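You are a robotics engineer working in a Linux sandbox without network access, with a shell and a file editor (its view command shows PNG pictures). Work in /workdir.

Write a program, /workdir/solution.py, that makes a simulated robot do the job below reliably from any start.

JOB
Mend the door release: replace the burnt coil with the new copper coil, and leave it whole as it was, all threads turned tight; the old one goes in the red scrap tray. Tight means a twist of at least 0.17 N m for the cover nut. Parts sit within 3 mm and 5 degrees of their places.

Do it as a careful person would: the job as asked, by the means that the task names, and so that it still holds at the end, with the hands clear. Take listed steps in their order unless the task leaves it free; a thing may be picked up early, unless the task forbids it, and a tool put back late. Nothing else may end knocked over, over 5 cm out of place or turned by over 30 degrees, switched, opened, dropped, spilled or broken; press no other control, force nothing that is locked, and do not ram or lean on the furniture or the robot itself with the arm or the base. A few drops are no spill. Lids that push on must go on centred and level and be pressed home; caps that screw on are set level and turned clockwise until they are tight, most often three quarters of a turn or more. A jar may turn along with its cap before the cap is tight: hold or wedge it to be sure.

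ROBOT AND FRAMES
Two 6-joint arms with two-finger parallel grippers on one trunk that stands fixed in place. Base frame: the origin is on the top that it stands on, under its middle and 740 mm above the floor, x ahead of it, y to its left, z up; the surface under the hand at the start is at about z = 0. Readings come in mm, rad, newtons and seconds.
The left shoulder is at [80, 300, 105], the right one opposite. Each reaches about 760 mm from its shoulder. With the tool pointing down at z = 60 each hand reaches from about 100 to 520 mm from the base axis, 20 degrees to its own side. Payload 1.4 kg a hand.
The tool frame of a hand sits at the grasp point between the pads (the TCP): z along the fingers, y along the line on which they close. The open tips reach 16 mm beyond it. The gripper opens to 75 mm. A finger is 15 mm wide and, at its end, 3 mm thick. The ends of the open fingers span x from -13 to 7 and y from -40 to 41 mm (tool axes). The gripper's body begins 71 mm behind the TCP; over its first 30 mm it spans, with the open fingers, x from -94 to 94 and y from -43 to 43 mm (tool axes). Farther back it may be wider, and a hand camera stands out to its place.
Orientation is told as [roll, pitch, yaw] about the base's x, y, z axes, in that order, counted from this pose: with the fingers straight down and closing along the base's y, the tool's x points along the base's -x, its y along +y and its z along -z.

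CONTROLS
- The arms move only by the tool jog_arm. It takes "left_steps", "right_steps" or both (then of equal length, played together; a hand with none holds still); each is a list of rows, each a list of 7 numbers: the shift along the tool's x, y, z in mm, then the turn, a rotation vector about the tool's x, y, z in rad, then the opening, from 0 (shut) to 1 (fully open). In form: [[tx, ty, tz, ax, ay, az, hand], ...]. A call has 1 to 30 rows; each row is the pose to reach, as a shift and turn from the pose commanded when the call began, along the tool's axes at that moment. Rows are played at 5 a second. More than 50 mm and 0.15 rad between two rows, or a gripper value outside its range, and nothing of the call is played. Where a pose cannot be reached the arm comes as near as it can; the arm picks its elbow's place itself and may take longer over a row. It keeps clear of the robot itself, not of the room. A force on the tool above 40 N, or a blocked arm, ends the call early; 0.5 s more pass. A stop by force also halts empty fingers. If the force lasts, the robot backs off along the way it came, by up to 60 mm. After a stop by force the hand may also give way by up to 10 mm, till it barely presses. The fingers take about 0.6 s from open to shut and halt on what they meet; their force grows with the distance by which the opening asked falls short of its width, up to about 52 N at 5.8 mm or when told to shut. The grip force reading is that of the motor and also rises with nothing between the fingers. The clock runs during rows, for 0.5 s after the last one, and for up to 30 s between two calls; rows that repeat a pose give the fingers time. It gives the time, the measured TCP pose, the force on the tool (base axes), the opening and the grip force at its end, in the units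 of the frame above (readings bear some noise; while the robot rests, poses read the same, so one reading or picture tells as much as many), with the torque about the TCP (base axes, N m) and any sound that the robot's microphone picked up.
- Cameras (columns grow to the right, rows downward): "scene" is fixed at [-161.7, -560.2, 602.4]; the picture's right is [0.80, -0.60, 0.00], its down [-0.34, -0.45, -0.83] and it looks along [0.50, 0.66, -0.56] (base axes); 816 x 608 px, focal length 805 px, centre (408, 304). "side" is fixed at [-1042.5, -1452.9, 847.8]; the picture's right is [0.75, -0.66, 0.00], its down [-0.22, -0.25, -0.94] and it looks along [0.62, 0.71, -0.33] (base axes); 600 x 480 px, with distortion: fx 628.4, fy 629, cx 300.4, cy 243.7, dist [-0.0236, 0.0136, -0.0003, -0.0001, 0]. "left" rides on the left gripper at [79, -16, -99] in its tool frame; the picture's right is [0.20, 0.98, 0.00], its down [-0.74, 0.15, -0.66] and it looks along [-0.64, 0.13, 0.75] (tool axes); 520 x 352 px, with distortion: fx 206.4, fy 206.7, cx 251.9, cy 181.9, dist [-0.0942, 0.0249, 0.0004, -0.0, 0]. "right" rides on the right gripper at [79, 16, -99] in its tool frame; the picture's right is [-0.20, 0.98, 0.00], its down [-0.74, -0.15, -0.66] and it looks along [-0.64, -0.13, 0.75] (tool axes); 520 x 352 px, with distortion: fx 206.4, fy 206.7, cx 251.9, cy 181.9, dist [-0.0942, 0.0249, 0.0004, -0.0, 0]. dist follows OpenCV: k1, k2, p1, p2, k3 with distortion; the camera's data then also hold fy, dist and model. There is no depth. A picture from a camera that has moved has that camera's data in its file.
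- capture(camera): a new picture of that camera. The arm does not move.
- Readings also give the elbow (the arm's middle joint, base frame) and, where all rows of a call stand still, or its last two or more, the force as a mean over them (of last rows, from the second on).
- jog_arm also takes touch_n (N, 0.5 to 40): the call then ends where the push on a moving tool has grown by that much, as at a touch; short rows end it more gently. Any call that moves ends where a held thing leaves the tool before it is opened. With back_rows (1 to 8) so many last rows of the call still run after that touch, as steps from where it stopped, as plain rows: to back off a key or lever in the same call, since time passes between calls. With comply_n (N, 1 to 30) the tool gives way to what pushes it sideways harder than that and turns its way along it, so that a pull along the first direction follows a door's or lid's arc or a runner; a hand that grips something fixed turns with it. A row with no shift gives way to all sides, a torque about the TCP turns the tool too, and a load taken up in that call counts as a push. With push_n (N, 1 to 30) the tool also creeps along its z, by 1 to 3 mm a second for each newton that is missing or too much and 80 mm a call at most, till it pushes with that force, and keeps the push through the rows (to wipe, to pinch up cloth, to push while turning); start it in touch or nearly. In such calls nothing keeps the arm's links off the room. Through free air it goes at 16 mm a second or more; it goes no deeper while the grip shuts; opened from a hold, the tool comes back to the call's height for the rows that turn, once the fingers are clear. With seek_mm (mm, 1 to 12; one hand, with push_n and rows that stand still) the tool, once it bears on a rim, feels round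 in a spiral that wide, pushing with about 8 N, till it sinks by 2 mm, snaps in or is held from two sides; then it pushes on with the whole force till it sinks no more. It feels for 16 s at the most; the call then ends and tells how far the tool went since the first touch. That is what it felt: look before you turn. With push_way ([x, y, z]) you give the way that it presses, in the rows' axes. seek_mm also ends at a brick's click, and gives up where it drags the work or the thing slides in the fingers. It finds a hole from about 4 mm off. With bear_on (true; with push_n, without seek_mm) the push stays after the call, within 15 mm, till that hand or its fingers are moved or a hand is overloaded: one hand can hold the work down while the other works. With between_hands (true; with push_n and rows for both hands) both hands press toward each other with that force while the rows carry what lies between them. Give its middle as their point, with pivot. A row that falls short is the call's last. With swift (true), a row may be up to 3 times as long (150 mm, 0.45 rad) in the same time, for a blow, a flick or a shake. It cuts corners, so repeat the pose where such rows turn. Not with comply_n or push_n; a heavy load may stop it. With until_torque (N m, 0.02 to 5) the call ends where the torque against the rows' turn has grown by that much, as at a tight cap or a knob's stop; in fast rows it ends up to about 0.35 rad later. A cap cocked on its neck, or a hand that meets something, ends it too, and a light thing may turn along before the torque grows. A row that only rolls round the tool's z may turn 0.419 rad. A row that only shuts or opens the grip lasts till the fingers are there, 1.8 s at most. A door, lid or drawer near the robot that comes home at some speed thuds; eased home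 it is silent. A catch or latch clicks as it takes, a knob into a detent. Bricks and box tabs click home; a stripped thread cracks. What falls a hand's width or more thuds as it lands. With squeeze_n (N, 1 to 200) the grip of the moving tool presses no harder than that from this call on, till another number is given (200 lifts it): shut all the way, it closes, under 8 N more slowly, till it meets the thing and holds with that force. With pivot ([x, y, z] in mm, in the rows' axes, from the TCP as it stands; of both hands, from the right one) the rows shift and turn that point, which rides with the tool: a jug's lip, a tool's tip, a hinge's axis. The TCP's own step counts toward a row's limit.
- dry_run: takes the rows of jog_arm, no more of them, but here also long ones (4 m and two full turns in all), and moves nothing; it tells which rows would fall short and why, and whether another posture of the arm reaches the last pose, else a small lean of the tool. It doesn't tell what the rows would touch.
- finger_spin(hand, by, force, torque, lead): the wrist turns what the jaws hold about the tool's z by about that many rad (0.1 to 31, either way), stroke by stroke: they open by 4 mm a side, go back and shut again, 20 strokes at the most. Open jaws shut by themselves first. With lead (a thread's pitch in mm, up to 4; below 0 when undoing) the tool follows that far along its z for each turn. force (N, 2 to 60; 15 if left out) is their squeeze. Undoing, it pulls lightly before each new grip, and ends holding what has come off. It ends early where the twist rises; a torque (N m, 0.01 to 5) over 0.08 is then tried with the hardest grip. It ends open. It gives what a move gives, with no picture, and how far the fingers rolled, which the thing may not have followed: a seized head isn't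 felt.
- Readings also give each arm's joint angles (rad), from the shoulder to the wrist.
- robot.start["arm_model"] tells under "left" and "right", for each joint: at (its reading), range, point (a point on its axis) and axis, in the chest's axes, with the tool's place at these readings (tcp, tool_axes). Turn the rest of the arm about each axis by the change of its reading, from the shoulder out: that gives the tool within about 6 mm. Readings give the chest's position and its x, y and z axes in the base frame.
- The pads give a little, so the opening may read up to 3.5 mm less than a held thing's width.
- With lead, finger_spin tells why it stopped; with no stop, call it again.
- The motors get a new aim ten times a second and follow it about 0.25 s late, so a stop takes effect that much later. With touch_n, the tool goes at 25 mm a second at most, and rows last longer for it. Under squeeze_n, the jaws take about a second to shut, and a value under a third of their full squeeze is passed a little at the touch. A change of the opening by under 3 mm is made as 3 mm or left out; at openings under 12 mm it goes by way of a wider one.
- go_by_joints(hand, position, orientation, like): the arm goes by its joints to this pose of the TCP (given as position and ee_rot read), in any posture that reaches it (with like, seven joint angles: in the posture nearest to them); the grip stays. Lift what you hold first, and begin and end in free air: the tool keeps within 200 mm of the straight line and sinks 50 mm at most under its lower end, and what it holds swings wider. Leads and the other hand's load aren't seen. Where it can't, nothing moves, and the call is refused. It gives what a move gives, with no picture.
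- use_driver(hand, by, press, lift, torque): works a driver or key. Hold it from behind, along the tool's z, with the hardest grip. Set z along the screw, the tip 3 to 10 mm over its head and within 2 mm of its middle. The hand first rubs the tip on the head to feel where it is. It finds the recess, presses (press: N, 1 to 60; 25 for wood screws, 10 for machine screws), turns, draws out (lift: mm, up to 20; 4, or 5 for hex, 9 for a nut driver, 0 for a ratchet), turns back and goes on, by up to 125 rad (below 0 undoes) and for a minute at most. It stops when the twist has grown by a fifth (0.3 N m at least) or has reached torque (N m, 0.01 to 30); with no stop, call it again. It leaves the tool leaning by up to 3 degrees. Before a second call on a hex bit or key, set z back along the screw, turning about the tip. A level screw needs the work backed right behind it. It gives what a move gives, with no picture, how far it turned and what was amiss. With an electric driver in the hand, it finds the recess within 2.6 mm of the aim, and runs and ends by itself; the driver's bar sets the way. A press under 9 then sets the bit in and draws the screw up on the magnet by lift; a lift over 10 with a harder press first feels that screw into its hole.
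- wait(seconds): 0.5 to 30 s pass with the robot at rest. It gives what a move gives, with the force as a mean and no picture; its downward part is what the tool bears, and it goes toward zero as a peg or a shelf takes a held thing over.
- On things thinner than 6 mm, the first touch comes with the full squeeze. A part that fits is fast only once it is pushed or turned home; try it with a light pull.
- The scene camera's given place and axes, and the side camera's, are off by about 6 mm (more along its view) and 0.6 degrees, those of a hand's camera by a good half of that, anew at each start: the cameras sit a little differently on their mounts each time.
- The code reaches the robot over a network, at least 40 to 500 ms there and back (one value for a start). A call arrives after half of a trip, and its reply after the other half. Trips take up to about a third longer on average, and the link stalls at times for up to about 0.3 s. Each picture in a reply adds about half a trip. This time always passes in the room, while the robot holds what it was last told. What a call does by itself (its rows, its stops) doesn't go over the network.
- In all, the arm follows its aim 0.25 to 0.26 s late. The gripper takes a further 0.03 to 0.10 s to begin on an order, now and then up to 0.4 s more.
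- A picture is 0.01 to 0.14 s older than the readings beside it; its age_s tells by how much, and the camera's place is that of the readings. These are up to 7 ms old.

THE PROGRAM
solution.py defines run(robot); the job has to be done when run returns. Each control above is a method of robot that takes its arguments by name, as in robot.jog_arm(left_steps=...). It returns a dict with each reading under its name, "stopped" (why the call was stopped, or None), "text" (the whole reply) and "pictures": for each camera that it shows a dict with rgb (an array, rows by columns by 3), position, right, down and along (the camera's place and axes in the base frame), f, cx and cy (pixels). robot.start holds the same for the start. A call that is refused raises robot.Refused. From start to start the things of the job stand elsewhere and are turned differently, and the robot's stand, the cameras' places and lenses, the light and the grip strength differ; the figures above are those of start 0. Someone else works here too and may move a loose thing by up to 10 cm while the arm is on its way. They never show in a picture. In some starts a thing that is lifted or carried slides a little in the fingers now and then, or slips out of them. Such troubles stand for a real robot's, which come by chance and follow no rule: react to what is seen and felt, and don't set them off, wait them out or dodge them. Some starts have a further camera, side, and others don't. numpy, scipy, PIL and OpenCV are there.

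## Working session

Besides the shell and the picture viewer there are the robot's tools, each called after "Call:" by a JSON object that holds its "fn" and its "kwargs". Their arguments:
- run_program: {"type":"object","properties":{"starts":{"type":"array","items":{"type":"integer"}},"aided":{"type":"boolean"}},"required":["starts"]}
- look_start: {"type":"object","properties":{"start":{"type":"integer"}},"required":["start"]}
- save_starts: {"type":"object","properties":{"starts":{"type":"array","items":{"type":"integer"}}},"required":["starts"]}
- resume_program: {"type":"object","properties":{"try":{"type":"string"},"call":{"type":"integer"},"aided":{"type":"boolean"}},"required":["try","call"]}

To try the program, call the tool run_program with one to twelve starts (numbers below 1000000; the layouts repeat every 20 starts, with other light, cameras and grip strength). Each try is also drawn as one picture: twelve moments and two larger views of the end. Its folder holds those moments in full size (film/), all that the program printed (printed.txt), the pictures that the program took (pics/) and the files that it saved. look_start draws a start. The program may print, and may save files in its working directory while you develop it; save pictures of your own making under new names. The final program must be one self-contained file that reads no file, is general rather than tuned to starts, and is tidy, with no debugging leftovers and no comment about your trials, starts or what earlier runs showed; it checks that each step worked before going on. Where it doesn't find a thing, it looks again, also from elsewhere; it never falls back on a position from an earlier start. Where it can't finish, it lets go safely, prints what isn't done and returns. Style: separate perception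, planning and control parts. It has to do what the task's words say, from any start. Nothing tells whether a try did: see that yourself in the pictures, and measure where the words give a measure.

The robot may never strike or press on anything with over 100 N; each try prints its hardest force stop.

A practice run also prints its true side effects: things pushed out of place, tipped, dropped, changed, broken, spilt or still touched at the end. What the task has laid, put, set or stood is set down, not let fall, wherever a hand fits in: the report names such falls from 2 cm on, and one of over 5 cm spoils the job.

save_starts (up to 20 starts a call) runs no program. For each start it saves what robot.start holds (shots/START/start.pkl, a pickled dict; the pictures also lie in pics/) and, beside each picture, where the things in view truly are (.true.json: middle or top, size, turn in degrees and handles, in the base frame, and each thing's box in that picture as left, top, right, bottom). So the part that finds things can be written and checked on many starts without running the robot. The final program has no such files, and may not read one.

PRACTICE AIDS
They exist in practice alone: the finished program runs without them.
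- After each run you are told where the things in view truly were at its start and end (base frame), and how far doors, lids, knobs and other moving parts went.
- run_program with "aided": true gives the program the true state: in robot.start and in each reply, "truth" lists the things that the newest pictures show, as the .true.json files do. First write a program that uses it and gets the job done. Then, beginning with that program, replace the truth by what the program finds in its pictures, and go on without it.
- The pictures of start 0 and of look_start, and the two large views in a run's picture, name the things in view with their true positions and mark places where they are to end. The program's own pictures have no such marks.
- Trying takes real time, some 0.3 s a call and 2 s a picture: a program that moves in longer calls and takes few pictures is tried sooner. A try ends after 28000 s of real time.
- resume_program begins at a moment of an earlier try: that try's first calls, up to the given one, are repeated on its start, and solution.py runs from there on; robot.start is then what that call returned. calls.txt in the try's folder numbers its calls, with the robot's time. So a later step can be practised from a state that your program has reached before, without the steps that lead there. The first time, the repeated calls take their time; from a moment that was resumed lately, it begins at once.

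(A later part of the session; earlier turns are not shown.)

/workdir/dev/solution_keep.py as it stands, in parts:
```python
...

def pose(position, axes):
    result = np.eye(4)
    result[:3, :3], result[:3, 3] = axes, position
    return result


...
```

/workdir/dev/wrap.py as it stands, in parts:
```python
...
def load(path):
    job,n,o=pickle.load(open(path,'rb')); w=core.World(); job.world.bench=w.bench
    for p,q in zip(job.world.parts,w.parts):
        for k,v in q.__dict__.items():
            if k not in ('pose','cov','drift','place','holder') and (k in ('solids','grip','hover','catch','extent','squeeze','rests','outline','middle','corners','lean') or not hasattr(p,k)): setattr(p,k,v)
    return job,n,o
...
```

View /workdir/dev/a.png

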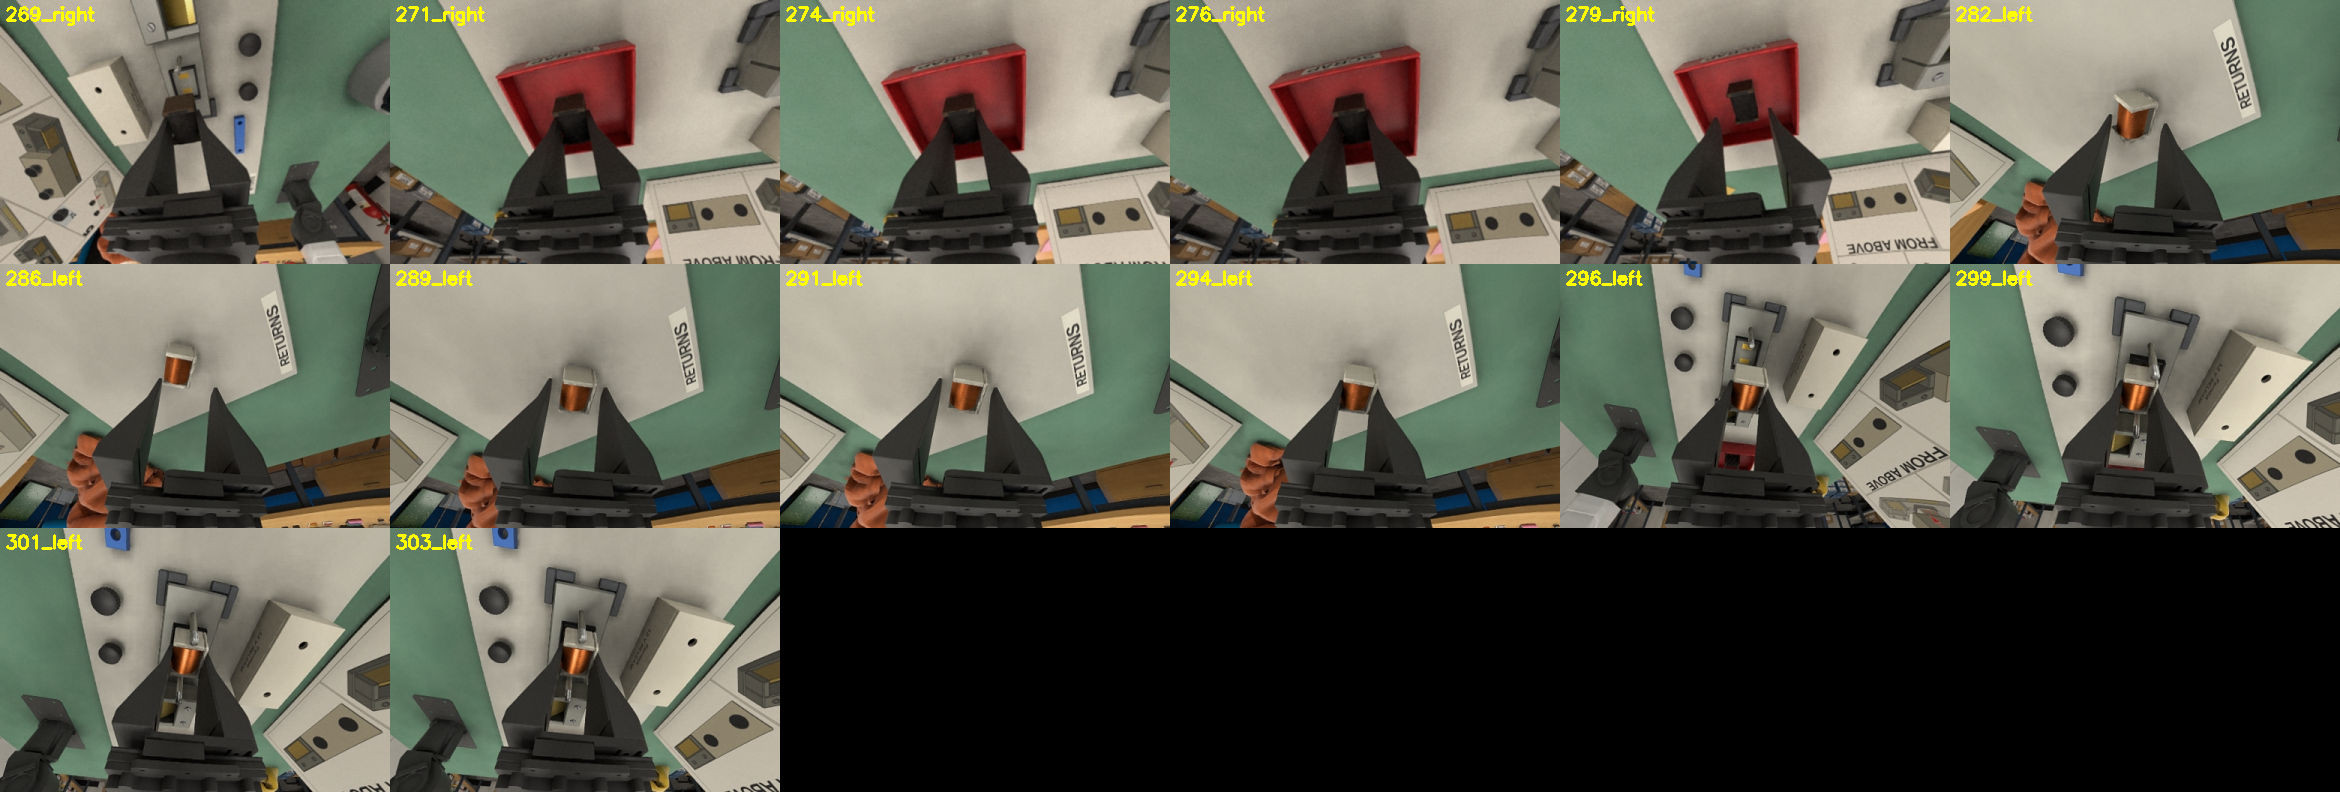

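```bash
cd /workdir && cat src/3_perception.py
```

```text
# ------------------------------------------------------------------------------------------------
# Perception
# ------------------------------------------------------------------------------------------------

POOR_FIT, GOOD_FIT, SURE_FIT = 0.25, 0.45, 0.55
SHARP_RANGE = 200.0
SLIDE = variance(6, 0.3, 6, 0.01, 0.15, 0.01)
SAMPLES = np.random.default_rng(0).standard_normal((900, 6))


class Picture:
    """A hand camera's picture with its lens model."""

    def __init__(self, shot):
        self.rgb = np.asarray(shot['rgb'], np.float32)
        self.size = np.array(self.rgb.shape[1::-1])
        self.focal = np.array([shot['f'], shot.get('fy', shot['f'])])
        self.centre = np.array([shot['cx'], shot['cy']]) - 0.5
        self.distortion = np.array(shot.get('dist', np.zeros(5)), float)
        self._gradients = {}

    def pixels(self, points):
        flat = points[..., :2] / np.maximum(points[..., 2:], 1e-3)
        x, y = flat[..., :1], flat[..., 1:]
        r2 = np.minimum(x * x + y * y, 9)
        k1, k2, p1, p2, k3 = self.distortion
        skew = np.concatenate([2 * p1 * x * y + p2 * (r2 + 2 * x * x),
                               2 * p2 * x * y + p1 * (r2 + 2 * y * y)], -1)
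        return (flat * (1 + r2 * (k1 + r2 * (k2 + r2 * k3))) + skew) * self.focal + self.centre

    def shows(self, points):
        pixels = self.pixels(points)
        return (points[..., 2] > 15) & ((pixels > 3) & (pixels < self.size - 4)).all(-1)

    def flow(self, frame, points):
        """How the pixels of points move with a small twist of their frame (n x 2 x 6)."""
        seen = transform(frame, points)
        pixels = self.pixels(seen)
        shift = np.stack([self.pixels(seen + 0.05 * axis) - pixels for axis in frame[:3, :3].T], -1)
        return np.concatenate([shift, np.cross(points[:, None], shift)], -1) / 0.05

    def rays(self, pixels):
        flat = cv2.undistortPoints(((pixels - self.centre) / self.focal)[:, None], np.eye(3),
                                   self.distortion)[:, 0]
        rays = np.c_[flat, np.ones(len(flat))]
        return rays / np.linalg.norm(rays, axis=1)[:, None]

    def tones(self):
        """The logarithms of its colours, judged against its pale surfaces."""
        soft = cv2.GaussianBlur(self.rgb, (0, 0), 0.8) + 8
        light = soft.mean(2)
        pale = (soft.max(2) < 1.45 * soft.min(2)) & (light > np.percentile(light, 60))
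        return np.log(soft / (np.median(soft[pale], 0) if pale.any() else np.array(BOARD, float)))

    def colours(self, pixels):
        pixels = pixels.astype(np.float32)
        return cv2.remap(self.rgb, pixels[..., 0], pixels[..., 1], cv2.INTER_LINEAR,
                         borderMode=cv2.BORDER_REPLICATE)

    def gradients(self, pixels, blur):
        """The relative gradients of the three colours along both picture axes."""
        if blur not in self._gradients:
            soft = cv2.GaussianBlur(self.rgb, (0, 0), blur)
            both = np.dstack([cv2.Sobel(soft, cv2.CV_32F, 1, 0), cv2.Sobel(soft, cv2.CV_32F, 0, 1)])
            both *= 2.5 * blur / 8 / (soft.mean(2, keepdims=True) + 10)
            both[[0, -1]], both[:, [0, -1]] = 0, 0
            self._gradients[blur] = both
        index = np.clip(np.rint(pixels), 0, self.size - 1).astype(int)
        return self._gradients[blur][index[..., 1], index[..., 0]]


class Layer:
    """Solids as a picture should show them, at `pose` in the camera's frame.

    `cov` is how far they may be off by themselves; if they ride with the camera, its own error
    does not move them.
    """

    def __init__(self, solids, expected, cov=None, rides=False):
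        self.solids, self.expected, self.pose, self.rides = solids, expected, expected, rides
        self.cov = np.zeros((6, 6)) if cov is None else cov
        self.offset, self.fitted_cov = np.zeros(6), self.cov
        self.edges, self.found, self.sought = None, 0.0, 0.0

    def shift(self, camera):
        base = self.expected if self.rides else twist(camera) @ self.expected
        self.pose = base @ twist(self.offset)

    @property
    def quality(self):
        """The share of its edges that were found in the picture."""
        return self.found / (self.sought + 3)


def cast(layers, rays, up):
    """Depth, shaded colour, trust and a label of the first face on each ray."""
    count = len(rays)
    depth, colour = np.full(count, np.inf), np.zeros((count, 3))
    trust, label = np.full(count, -1.0), np.zeros((count, 3))
    for layer in layers:
        axes = layer.pose[:3, :3]
        eye, local = -axes.T @ layer.pose[:3, 3], rays @ axes
        for solid in layer.solids:
            toward = solid.middle - eye
            along = local @ toward
            near = np.flatnonzero((toward @ toward - along ** 2 < solid.radius ** 2)
                                  & (along > -solid.radius))
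            if len(near):
                distance, face = solid.hit(eye, local[near])
                first = distance < depth[near]
                near, normals = near[first], solid.normals[face[first]] @ axes.T
                depth[near], trust[near], label[near] = distance[first], solid.trust, normals
                colour[near] = solid.colour * (0.68 + 0.32 * np.clip(normals @ up, -0.5, 1))[:, None]
    return depth, colour, trust, label


class Edges:
    """The points on a layer's edges that should be visible, and the contrast expected there.

    Between two pale faces, the light decides which is the brighter, so either way counts.
    """

    def __init__(self, picture, layer, layers, up):
        frame = layer.pose
        eye = inverse(frame)[:3, 3]
        facing = [(solid, solid.edges_facing(eye)) for solid in layer.solids]
        points = np.vstack([solid.points[chosen] for solid, chosen in facing])
        strides = np.vstack([solid.strides[chosen] for solid, chosen in facing]) @ frame[:3, :3].T
        trust = np.concatenate([np.full(chosen.sum(), solid.trust) for solid, chosen in facing])
        inside = picture.shows(transform(frame, points))
        points, strides, trust = points[inside], strides[inside], trust[inside]

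        seen = transform(frame, points)
        pixels, distance = picture.pixels(seen), np.linalg.norm(seen, axis=1)
        rays = seen / distance[:, None]
        aside = np.cross(rays, strides)
        aside /= np.linalg.norm(aside, axis=1)[:, None] + 1e-9
        along = (picture.pixels(seen + 0.1 * strides) - pixels) * 10
        length = np.linalg.norm(along, axis=1) + 1e-9
        along /= length[:, None]

        probe = aside * 1.3 / picture.focal[0]
        hits = cast(layers, np.vstack([rays, rays + probe, rays - probe]), up)
        depth, colour, borders, label = (np.split(values, 3) for values in hits)
        step = (colour[1] - colour[2]) / ((colour[1] + colour[2]).mean(1, keepdims=True) / 2 + 10)
        contrast = np.linalg.norm(step, axis=1) / np.sqrt(3)
        parted = ((np.abs(label[1] - label[2]).sum(1) > 0.8)
                  | (np.abs(1 / depth[1] - 1 / depth[2]) * distance ** 2 > 6))
        pale = parted & (np.minimum(colour[1].min(1), colour[2].min(1)) > 105) & (trust == 1)
        step[pale], contrast[pale] = 1, 0.2
        keep = ((depth[0] > distance - 0.7) & (borders[1] >= 0) & (borders[2] >= 0)
                & (contrast > 0.18))

        self.points, self.pixels, self.along = points[keep], pixels[keep], along[keep]
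        self.across = np.c_[-self.along[:, 1], self.along[:, 0]]
        self.mix = step[keep] / np.abs(step[keep]).sum(1, keepdims=True)
        self.contrast, self.pale = contrast[keep], pale[keep]
        self.weight = (np.minimum(1, length / 3) * trust * np.clip(contrast / 0.6, 0.4, 1))[keep]

    def __len__(self):
        return len(self.points)

    def score(self, picture, pixels, blur, chosen=slice(None)):
        """How much edge the picture holds at each of several placements of the points."""
        gradients = picture.gradients(pixels, blur)
        mix = self.mix[chosen, None]
        across, along = (np.einsum('hnk,nk->hn', gradients,
                                   (way[chosen, :, None] * mix).reshape(-1, 6).astype(np.float32))
                         for way in (self.across, self.along))
        strength = np.where(self.pale[chosen], np.abs(across), across) - np.abs(along)
        return np.clip(strength / (0.6 * self.contrast[chosen]), 0, 1) @ self.weight[chosen]

    def match(self, picture, reach):
        """The three best edges in the picture across each point: their offsets and strengths."""
        steps = np.arange(-reach - 1.5, reach + 1.51, 0.5)
        line = self.pixels[:, None] + steps[:, None] * self.across[:, None]
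        profile = sum(picture.colours(line + k * self.along[:, None]) for k in (-1, 0, 1)) / 3
        signal, light = (profile * self.mix[:, None]).sum(2), profile.mean(2)
        slope = signal[:, 3:] - signal[:, :-3]
        slope[self.pale] = np.abs(slope[self.pale])
        strength = slope / ((light[:, 3:] + light[:, :-3]) / 2 + 10) / self.contrast[:, None]
        is_peak = (slope[:, 1:-1] >= slope[:, :-2]) & (slope[:, 1:-1] > slope[:, 2:])
        peaks = np.where(is_peak, strength[:, 1:-1], 0)
        best, rows = np.argsort(-peaks, 1)[:, :3], np.arange(len(self))[:, None]
        before, at, after = (slope[rows, best + k] for k in range(3))
        fine = np.clip(0.5 * (before - after) / np.minimum(before - 2 * at + after, -1e-6), -.5, .5)
        offsets = steps[best + 1] + 0.75 + 0.5 * fine
        return offsets, np.clip((peaks[rows, best] - 0.08) / 0.22, 0, 1)


def best_guess(picture, groups, cov):
    """Samples twists from `cov`, coarse to fine, for the one that lays edges best on the picture.

    Each group is a set of edges with the flow of their pixels under the twist.
    """
    root, total = matrix_root(cov), sum(len(edges) for edges, _ in groups)
    if not total:
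        return np.zeros(6)
    thin = slice(None, None, 1 + total // 260)
    groups = [(edges, flow[thin] @ root) for edges, flow in groups if len(edges)]
    spread = np.sqrt(np.median(np.concatenate([(flow ** 2).sum((1, 2)) for _, flow in groups])))
    best, scatter = np.zeros(6), np.eye(6) * 1.2
    for blur in [blur for blur in (4.0, 2.5, 1.5) if blur < spread]:
        trials = np.vstack([best, best + SAMPLES @ scatter.T])
        score = sum(edges.score(picture, edges.pixels[thin] + np.einsum('nik,hk->hni', flow, trials),
                                blur, thin) for edges, flow in groups)
        order = np.argsort(0.4 * (trials ** 2).sum(1) - score * thin.step)
        best = trials[order[0]]
        scatter = matrix_root(np.cov(trials[order[:25]].T) * 0.6)
    return root @ best


def align(picture, layers, up, camera_cov=None, screens=()):
    """Fits the camera's error and each layer's own to the picture's edges, all together.

    Returns the twist of the scene in the camera's frame and its covariance. `screens` are further
    layers that only hide things or stand behind them.
    """
    camera_cov = np.zeros((6, 6)) if camera_cov is None else camera_cov
    roots = [matrix_root(camera_cov)] + [matrix_root(layer.cov) for layer in layers]
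    state = np.zeros((len(roots), 6))

    def place():
        for layer, root, own in zip(layers, roots[1:], state[1:]):
            layer.offset = root @ own
            layer.shift(roots[0] @ state[0])

    def trace():
        place()
        for layer in layers:
            layer.edges = Edges(picture, layer, layers + list(screens), up)

    def guess(index, groups):
        cov = roots[index] @ roots[index].T
        state[index] = np.linalg.lstsq(roots[index], best_guess(picture, groups, cov), 1e-7)[0]

    if camera_cov.any():
        trace()
        guess(0, [(layer.edges, picture.flow(np.eye(4), transform(layer.pose, layer.edges.points)))
                  for layer in layers if not layer.rides])
    trace()
    for index, layer in enumerate(layers, 1):
        guess(index, [(layer.edges, picture.flow(layer.pose, layer.edges.points))])

    for reach in (4.0, 2.0):
        trace()
        matches = [layer.edges.match(picture, reach) if len(layer.edges) else None
                   for layer in layers]
        for scale in np.geomspace(0.7 * reach, 0.2 * reach + 0.3, 4):
            normal, pull = np.eye(state.size), -state.ravel()
            for index, (layer, match) in enumerate(zip(layers, matches), 1):
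                layer.found = layer.sought = 0.0
                if match is None:
                    continue
                edges, (offsets, strengths) = layer.edges, match
                moved = picture.pixels(transform(layer.pose, edges.points)) - edges.pixels
                misses = offsets - (moved * edges.across).sum(1)[:, None]
                belief = strengths / (1 + (misses / scale) ** 2) ** 2
                pick = np.arange(len(edges)), belief.argmax(1)
                miss, weight = misses[pick], belief[pick] * edges.weight / max(scale, 0.8) ** 2
                own = np.einsum('ni,nik->nk', edges.across, picture.flow(layer.pose, edges.points))
                shared = own @ adjoint(inverse(layer.pose)) * (not layer.rides)
                slopes = np.hstack([shared @ roots[0], own @ roots[index]])
                columns = np.r_[:6, 6 * index:6 * index + 6]
                normal[np.ix_(columns, columns)] += slopes.T @ (slopes * weight[:, None])
                pull[columns] += slopes.T @ (weight * miss)
                layer.found = (strengths[pick] * (np.abs(miss) < 1)) @ edges.weight
                layer.sought = edges.weight.sum()
            state += np.linalg.solve(normal, pull).reshape(-1, 6)
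            place()

    fitted = np.linalg.inv(normal)
    covs = [root @ fitted[6 * i:6 * i + 6, 6 * i:6 * i + 6] @ root.T for i, root in enumerate(roots)]
    for layer, cov in zip(layers, covs[1:]):
        layer.fitted_cov = cov
    return roots[0] @ state[0], covs[0]


class View:
    """A picture in which a thing made of `solids` is sought; the first of them is its core.

    `ground` is the frame of its poses in the camera's, and `screens` are the layers of all else.
    """

    SHIFTS = np.c_[grid(*[np.arange(-21, 22, 3.0)] * 2), np.zeros(225)]

    def __init__(self, picture, ground, solids, screens):
        self.picture, self.ground, self.solids, self.screens = picture, ground, solids, screens
        self.up, self.tones, body = ground[:3, 2], picture.tones(), solids[0]
        self.core = body.middle + 0.6 * (body.corners[::1 + len(body.corners) // 12] - body.middle)
        self.pixels = grid(*(np.arange(1, size, 2) for size in picture.size))
        self.rays = picture.rays(self.pixels)
        self.depth, colours, trust, _ = cast(screens, self.rays, self.up)
        self.unexplained = self.misfit(self.pixels, colours) * (trust >= 0)

    def misfit(self, pixels, colours):
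        """From 0 to 1, how unlike these colours the picture is at these pixels."""
        index = np.clip(np.rint(pixels), 0, self.picture.size - 1).astype(int)
        wanted = np.log((colours + 8) / np.add(BOARD, 8))
        error = self.tones[index[..., 1], index[..., 0]] - wanted
        hue, vividness = (np.linalg.norm(logs - logs.mean(-1, keepdims=True), axis=-1)
                          for logs in (error, wanted))
        excess = np.maximum(np.abs(error.mean(-1)) / 0.7, hue / (0.22 + 0.35 * vividness))
        return np.clip((excess - 0.6) / 0.8, 0, 1)

    def likely_shifts(self, frame):
        """The shifts of the thing from `frame` at which the picture has the colours of its core."""
        points = transform(self.ground, transform(frame, self.core) + self.SHIFTS[:, None])
        shown = self.picture.shows(points)
        if not shown.any():
            return self.SHIFTS[:0]
        rays = points[len(points) // 2]
        rays = rays / np.linalg.norm(rays, axis=1)[:, None]
        colours = cast([Layer(self.solids, self.ground @ frame)], rays, self.up)[1]
        alike = shown & (self.misfit(self.picture.pixels(points), colours) < 0.5)
        return self.SHIFTS[alike.mean(1) > 0.4]

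    def gain(self, frame):
        """How much better the picture's colours are explained with the thing at `frame`.

        Pale faces earn little, as a shadow on the board looks the same.
        """
        seen = transform(self.ground @ frame, np.vstack([solid.corners for solid in self.solids]))
        seen /= np.linalg.norm(seen, axis=1)[:, None]
        toward = seen.mean(0)
        near = np.flatnonzero(self.rays @ toward > (seen @ toward).min())
        depth, colours, _, _ = cast([Layer(self.solids, self.ground @ frame)], self.rays[near], self.up)
        front = depth < self.depth[near]
        near, colours = near[front], colours[front]
        gains = self.unexplained[near] - self.misfit(self.pixels[near], colours)
        return gains @ np.where((colours.min(1) > 80) & (gains > 0), 0.02, 0.2)

    def sweep(self, places, attitudes, count):
        """The best poses, by edges and colours, in one of `attitudes` near one of `places`."""
        results = []
        for place, attitude in itertools.product(places, attitudes):
            frame = level(*place) @ attitude
            shifts = self.likely_shifts(frame)
            if not len(shifts):
                continue
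            layer = Layer(self.solids, self.ground @ frame)
            edges = Edges(self.picture, layer, [layer] + self.screens, self.up)
            if edges.weight.sum() < 5:
                continue
            thin = slice(None, None, 1 + len(edges) // 120)
            points = transform(self.ground, transform(frame, edges.points[thin]) + shifts[:, None])
            score = edges.score(self.picture, self.picture.pixels(points), 1.5, thin)
            evidence = (score.max() - 0.35 * edges.weight[thin].sum()) * thin.step
            frame = level(*shifts[score.argmax()]) @ frame
            results.append((evidence + self.gain(frame), frame))
        return [frame for _, frame in sorted(results, key=lambda result: -result[0])[:count]]

    def fit(self, frame, cov):
        """Fits the thing near `frame`. Returns its pose and its layer."""
        layer = Layer(self.solids, self.ground @ frame, cov)
        align(self.picture, [layer], self.up, screens=self.screens)
        return frame @ twist(layer.offset), layer


class Sighting:
    """A part fitted to some views from a guess, lying `flat` or propped up, and how well it fits."""

    def __init__(self, views, part, guess, flat, doubts=(2.2,)):
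        looseness = part.looseness(guess, flat)
        for doubt in doubts:
            cov = looseness * doubt ** 2
            for view in views:
                guess, layer = view.fit(guess, cov)
                cov = 3 * layer.fitted_cov + 0.5 * looseness
        frames, layers = zip(*(view.fit(guess, 0.6 * looseness) for view in views))
        gain = sum(view.gain(frame) for view, frame in zip(views, frames))
        self.pose, self.flat = frames[0], flat
        self.evidence = gain + sum(layer.found - 0.4 * layer.sought for layer in layers)
        self.quality = np.mean([layer.quality for layer in layers])
        oddness = 0.1 * (not flat) + 0.05 * (tilt(self.pose) > 0.1)
        self.rank = self.evidence - oddness * abs(self.evidence)
        self.sure = self.quality > SURE_FIT and self.evidence > 10 * len(views)


def best_of(sightings):
    return max(sightings, key=lambda sighting: sighting.rank, default=None)


def locate_upright(view, part, places):
    """The best sighting of a part that stands on its foot near one of `places`, or None."""
    return best_of(Sighting([view], part, frame, True)
                   for frame in view.sweep(places, part.attitudes([UPRIGHT]), 4))


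def locate(views, part, places, terrain, guesses=()):
    """The best sighting of a part that has fallen near one of `places`, or None.

    It lies flat on one of its faces, unless the `terrain` has something there to prop it up.
    A pose that has been refuted gives way to a sure rival.
    """
    def propped(frame):
        return terrain.tops(transform(frame, part.outline), 3).max() > BOARD_TOP

    def flat(frame):
        floor = max(0, terrain.tops(transform(frame, [part.middle]), 0).max())
        return Sighting(views, part, part.resting(frame, floor), True)

    guesses = list(guesses)
    for rest, spots in itertools.product(part.rests, (places, terrain.perches(places))):
        guesses += views[0].sweep(spots, part.attitudes([rest]), 3)
    sightings = [flat(frame) for frame in guesses]
    sightings += [Sighting(views, part, frame, False, (5, 2.5)) for frame in guesses if propped(frame)]
    for number, sample in enumerate(SAMPLES[:30] if sightings else ()):
        leaders = sorted(sightings, key=lambda sighting: -sighting.rank)[:3]
        frame = leaders[number % len(leaders)].pose
        frame = frame @ twist(4 * matrix_root(part.looseness(frame, False)) @ sample)
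        free = propped(frame) and number % 4
        sightings.append(Sighting(views, part, frame, False, (4, 2.2)) if free else flat(frame))
    sightings = [sighting for sighting in sightings if sighting.flat or propped(sighting.pose)]
    rivals = [best_of(sightings), *(sighting for sighting in sightings if sighting.sure)]
    return max(rivals, key=lambda rival: rival and rival.rank * 0.6 ** part.refutals(rival.pose))


class Eye:
    """A hand's camera, and a Kalman filter on where that hand truly is.

    Its state is the steady error of each joint's reading, the play that changes as the joints
    move, and the error of the bench's pose in the robot's frame.
    """

    OFFSET = variance(0.012, 0.015, 0.02, 0.04, 0.04, 0.04)
    PLAY = variance(0.004, 0.004, 0.004, 0.005, 0.005, 0.005)
    BENCH = variance(15, 15, 2, 0.002, 0.002, 0.06)
    FIT = variance(0.15, 0.15, 0.15, 0.001, 0.001, 0.001)

    def __init__(self, chain, mount, q):
        self.chain, self.mount, self.last_q = chain, mount, q
        self.forget_bench()

    def forget_bench(self):
        self.bench, self.bench_found, self.misses = np.eye(4), False, 0
        self.offset, self.play = np.zeros(6), np.zeros(6)
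        self.cov = np.kron(np.diag([1, 0, 0]), self.OFFSET) + np.kron(np.diag([0, 1, 0]), self.PLAY)
        self.cov[12:, 12:] = self.BENCH

    def hand(self, q):
        """The hand's true pose on the bench at these joint readings."""
        return inverse(self.bench) @ self.chain.forward(q + self.offset + self.play)[0]

    def calibrate(self, picture, opening):
        """Finds the camera's place on the hand from the outline of the open fingers."""
        hand = inverse(self.mount)
        fingers = Layer(gripper_solids(opening), hand, rides=False)
        backdrop = [box((-900, 900), (-900, 900), (-61, -60), (255, 255, 255), trust=0),
                    box((199, 200), (-900, 900), (-900, 900), (255, 255, 255), trust=0)]
        align(picture, [fingers], hand[:3, 2], variance(3, 3, 3, 0.003, 0.003, 0.003),
              [Layer(backdrop, hand)])
        if fingers.quality > GOOD_FIT:
            self.mount = inverse(fingers.pose)
        return fingers.quality > GOOD_FIT

    def find_bench(self, picture, q, opening, world):
        """Finds the release with no earlier knowledge of where it stands."""
        ground = inverse(self.hand(q) @ self.mount)
        table = Layer([box((-900, 900), (-900, 900), (0, BOARD_TOP), BOARD, trust=0)], ground)
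        release = [solid.moved(part.pose) for part in world.standing() if part.place == 'mounted'
                   for solid in part.solids] + world.bench[2:]
        view = View(picture, ground, release, [table, self._gripper(opening)])
        places = np.c_[grid(np.arange(160, 470, 42), np.arange(-252, 260, 42)), np.zeros(104)]
        trials = []
        for bench in view.sweep(places, [level(yaw=yaw) for yaw in spaced(-0.28, 0.28, 0.07)], 5):
            self.bench = bench
            found, sought = self._support(self._fit(picture, q, opening, world, 1.0)[0])
            trials.append((found / (sought + 10), bench))
        support, self.bench = max(trials, key=lambda trial: trial[0], default=(0.0, self.bench))
        self.bench_found = support > GOOD_FIT and self.observe(picture, q, opening, world) is not None
        if not self.bench_found:
            self.forget_bench()
        return self.bench_found

    def observe(self, picture, q, opening, world):
        """Updates the hand and the parts in view. Returns the layer of each part, or None."""
        kept = 0.8 * np.exp(-np.abs(q - self.last_q) / 0.3)
        decay = np.r_[np.ones(6), kept, np.ones(6)]
        self.play, self.cov = self.play * kept, self.cov * np.outer(decay, decay)
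        self.cov[6:12, 6:12] += self.PLAY * (1 - kept ** 2)
        self.cov[:6, :6] += np.diag(4e-6 * np.abs(q - self.last_q) + 1e-8)
        self.last_q = q
        for doubt in (1.0, 3.0):
            layers, camera, cov = self._fit(picture, q, opening, world, doubt)
            found, sought = self._support(layers)
            if found >= GOOD_FIT * (sought - 10):
                break
        else:
            self.misses += 1
            return None
        self.misses = 0
        self.cov[6:12, 6:12] += self.PLAY * (doubt ** 2 - 1)
        self._absorb(q, layers['bench'].pose, cov + self.FIT)
        for part in world.held():
            layers[part] = self._recheck_held(picture, part, layers, opening)
        for part in world.standing() + world.held():
            self._refine(part, layers[part])
        return layers

    def view(self, picture, q, opening, world, part):
        """Makes ready to seek a part in a picture that has been observed."""
        ground = inverse(self.hand(q) @ self.mount)
        screens = [layer for other, layer in self._layers(ground, world).items() if other is not part]
        screens += [Layer([twin.shroud], ground @ twin.pose)
                    for twin in world.standing(part) if twin.name == part.name]
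        screens += [Layer(board_rim(), ground), self._gripper(opening)]
        return View(picture, ground, part.solids, screens)

    def _gripper(self, opening):
        return Layer(gripper_solids(opening, swell=1.2, trust=-1), inverse(self.mount), rides=True)

    def _layers(self, ground, world):
        layers = {'bench': Layer(world.bench, ground)}
        for part in world.standing():
            layers[part] = Layer(part.solids, ground @ part.pose, part.cov + part.drift)
        for part in world.held():
            layers[part] = Layer(part.solids, inverse(self.mount) @ part.pose, part.cov + part.drift,
                                 rides=True)
        return layers

    def _fit(self, picture, q, opening, world, doubt):
        layers = self._layers(inverse(self.hand(q) @ self.mount), world)
        cov = self.cov.copy()
        cov[6:12, 6:12] += self.PLAY * (doubt ** 2 - 1)
        effect = self._effect(q)
        return (layers, *align(picture, list(layers.values()), layers['bench'].pose[:3, 2],
                               effect @ cov @ effect.T, [self._gripper(opening)]))

    @staticmethod
    def _support(layers):
        """The edges found and sought on the standing things, but for loose ones that have gone."""
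        fixed = [layer for part, layer in layers.items() if part == 'bench'
                 or part.place == 'mounted' or (not layer.rides and layer.quality > GOOD_FIT)]
        return sum(layer.found for layer in fixed), sum(layer.sought for layer in fixed)

    @staticmethod
    def _refine(part, layer):
        """Takes over a good fit of a part, unless it is from too far off to tell anything new."""
        beyond = max(0, np.linalg.norm(layer.pose[:3, 3]) - SHARP_RANGE) * (part.place == 'loose')
        haze = part.drift * (beyond / 20) ** 2
        if layer.quality > GOOD_FIT and np.trace(haze) <= np.trace(part.cov):
            part.pose, part.cov = part.pose @ twist(layer.offset), layer.fitted_cov + haze

    def _recheck_held(self, picture, part, layers, opening):
        """Fits a held part again as if it had slid, and keeps that fit if it is clearly better."""
        steady = layers[part]
        slid = Layer(part.solids, steady.expected, in_axes(part.pose, SLIDE), rides=True)
        screens = [layer for layer in layers.values() if layer is not steady]
        align(picture, [slid], layers['bench'].pose[:3, 2],
              screens=screens + [self._gripper(opening)])
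        return slid if slid.quality > steady.quality + 0.12 else steady

    def _effect(self, q):
        """How the state's errors twist the scene in the camera's frame."""
        hand, jacobian = self.chain.forward(q + self.offset + self.play)
        local = np.kron(np.eye(2), hand[:3, :3].T) @ jacobian
        joints = -adjoint(inverse(self.mount)) @ local
        return np.hstack([joints, joints, adjoint(inverse(hand @ self.mount) @ self.bench)])

    def _absorb(self, q, ground, cov):
        """Moves the state so that the bench lies at `ground` in the camera's frame."""
        effect = self._effect(q)
        expected = effect @ self.cov @ effect.T
        gain = self.cov @ effect.T @ np.linalg.inv(expected)
        for _ in range(3):
            change = gain @ untwist(ground @ self.hand(q) @ self.mount)
            self.offset, self.play = self.offset + change[:6], self.play + change[6:12]
            self.bench = self.bench @ twist(change[12:])
        self.cov = self.cov - gain @ (expected - cov) @ gain.T
```

```bash
cd /workdir && ls runs/035_start227/pics | grep png | sort -n | head -12 | tr '\n' ' '; python3 - <<'EOF'
import cv2,numpy as np,json
R='runs/035_start227/pics/'
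def c(n,x,y,w=130,h=130,k=4):
    im=cv2.imread(R+n+'.png')[y:y+h,x:x+w]; im=cv2.resize((im*1.25).clip(0,255).astype(np.uint8),None,fx=k,fy=k,interpolation=cv2.INTER_CUBIC); cv2.putText(im,n,(5,22),0,.8,(0,255,255),2); return im
a=np.hstack([c('282_left',185,80),c('286_left',185,80),c('289_left',185,90),c('294_left',185,90)])
import glob
fs=sorted(glob.glob('runs/035_start227/film/*.png'))
b=[]
for i in (0,4,5,6):
    im=cv2.imread(fs[i]); print(fs[i],im.shape); im=cv2.resize(im[330:560,200:430],(520,520),interpolation=cv2.INTER_CUBIC); cv2.putText(im,fs[i].split('/')[-1],(5,22),0,.8,(0,255,255),2); b.append(im)
cv2.imwrite('dev/b.png',np.vstack([a,np.hstack(b)]))
for n in ('282','286','289','291','294'): print(n,json.load(open(R+n+'_left.json'))['position'])
EOF
sed -n 240,262p runs/035_start227/calls.txt
```

```text
000_left.png 000_right.png 000_scene.png 000_side.png 004_left.png 007_left.png 010_left.png 014_right.png 017_right.png 020_right.png 023_right.png 026_right.png runs/035_start227/film/00_0s.png (400, 640, 3)
runs/035_start227/film/04_409s.png (400, 640, 3)
runs/035_start227/film/05_627s.png (400, 640, 3)
runs/035_start227/film/06_1027s.png (400, 640, 3)
282 [220.4, 167.3, 143.0]
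286 [229.7, 152.8, 164.8]
289 [232.0, 141.4, 136.9]
291 [233.6, 142.2, 136.8]
294 [232.0, 142.1, 152.6]
240 656.3 s jog_arm
241 660.1 s jog_arm
242 660.3 s capture
243 663.9 s jog_arm
244 665.9 s jog_arm
245 666.2 s capture
246 667.4 s go_by_joints
247 670.0 s jog_arm
248 670.2 s capture
249 673.0 s jog_arm
250 673.2 s capture
251 676.0 s jog_arm
252 678.1 s jog_arm
253 678.4 s capture
254 684.7 s jog_arm
255 684.9 s capture
256 686.2 s go_by_joints
257 689.2 s jog_arm
258 689.5 s capture
259 692.6 s jog_arm
260 692.9 s capture
261 696.0 s jog_arm
262 696.2 s capture
```

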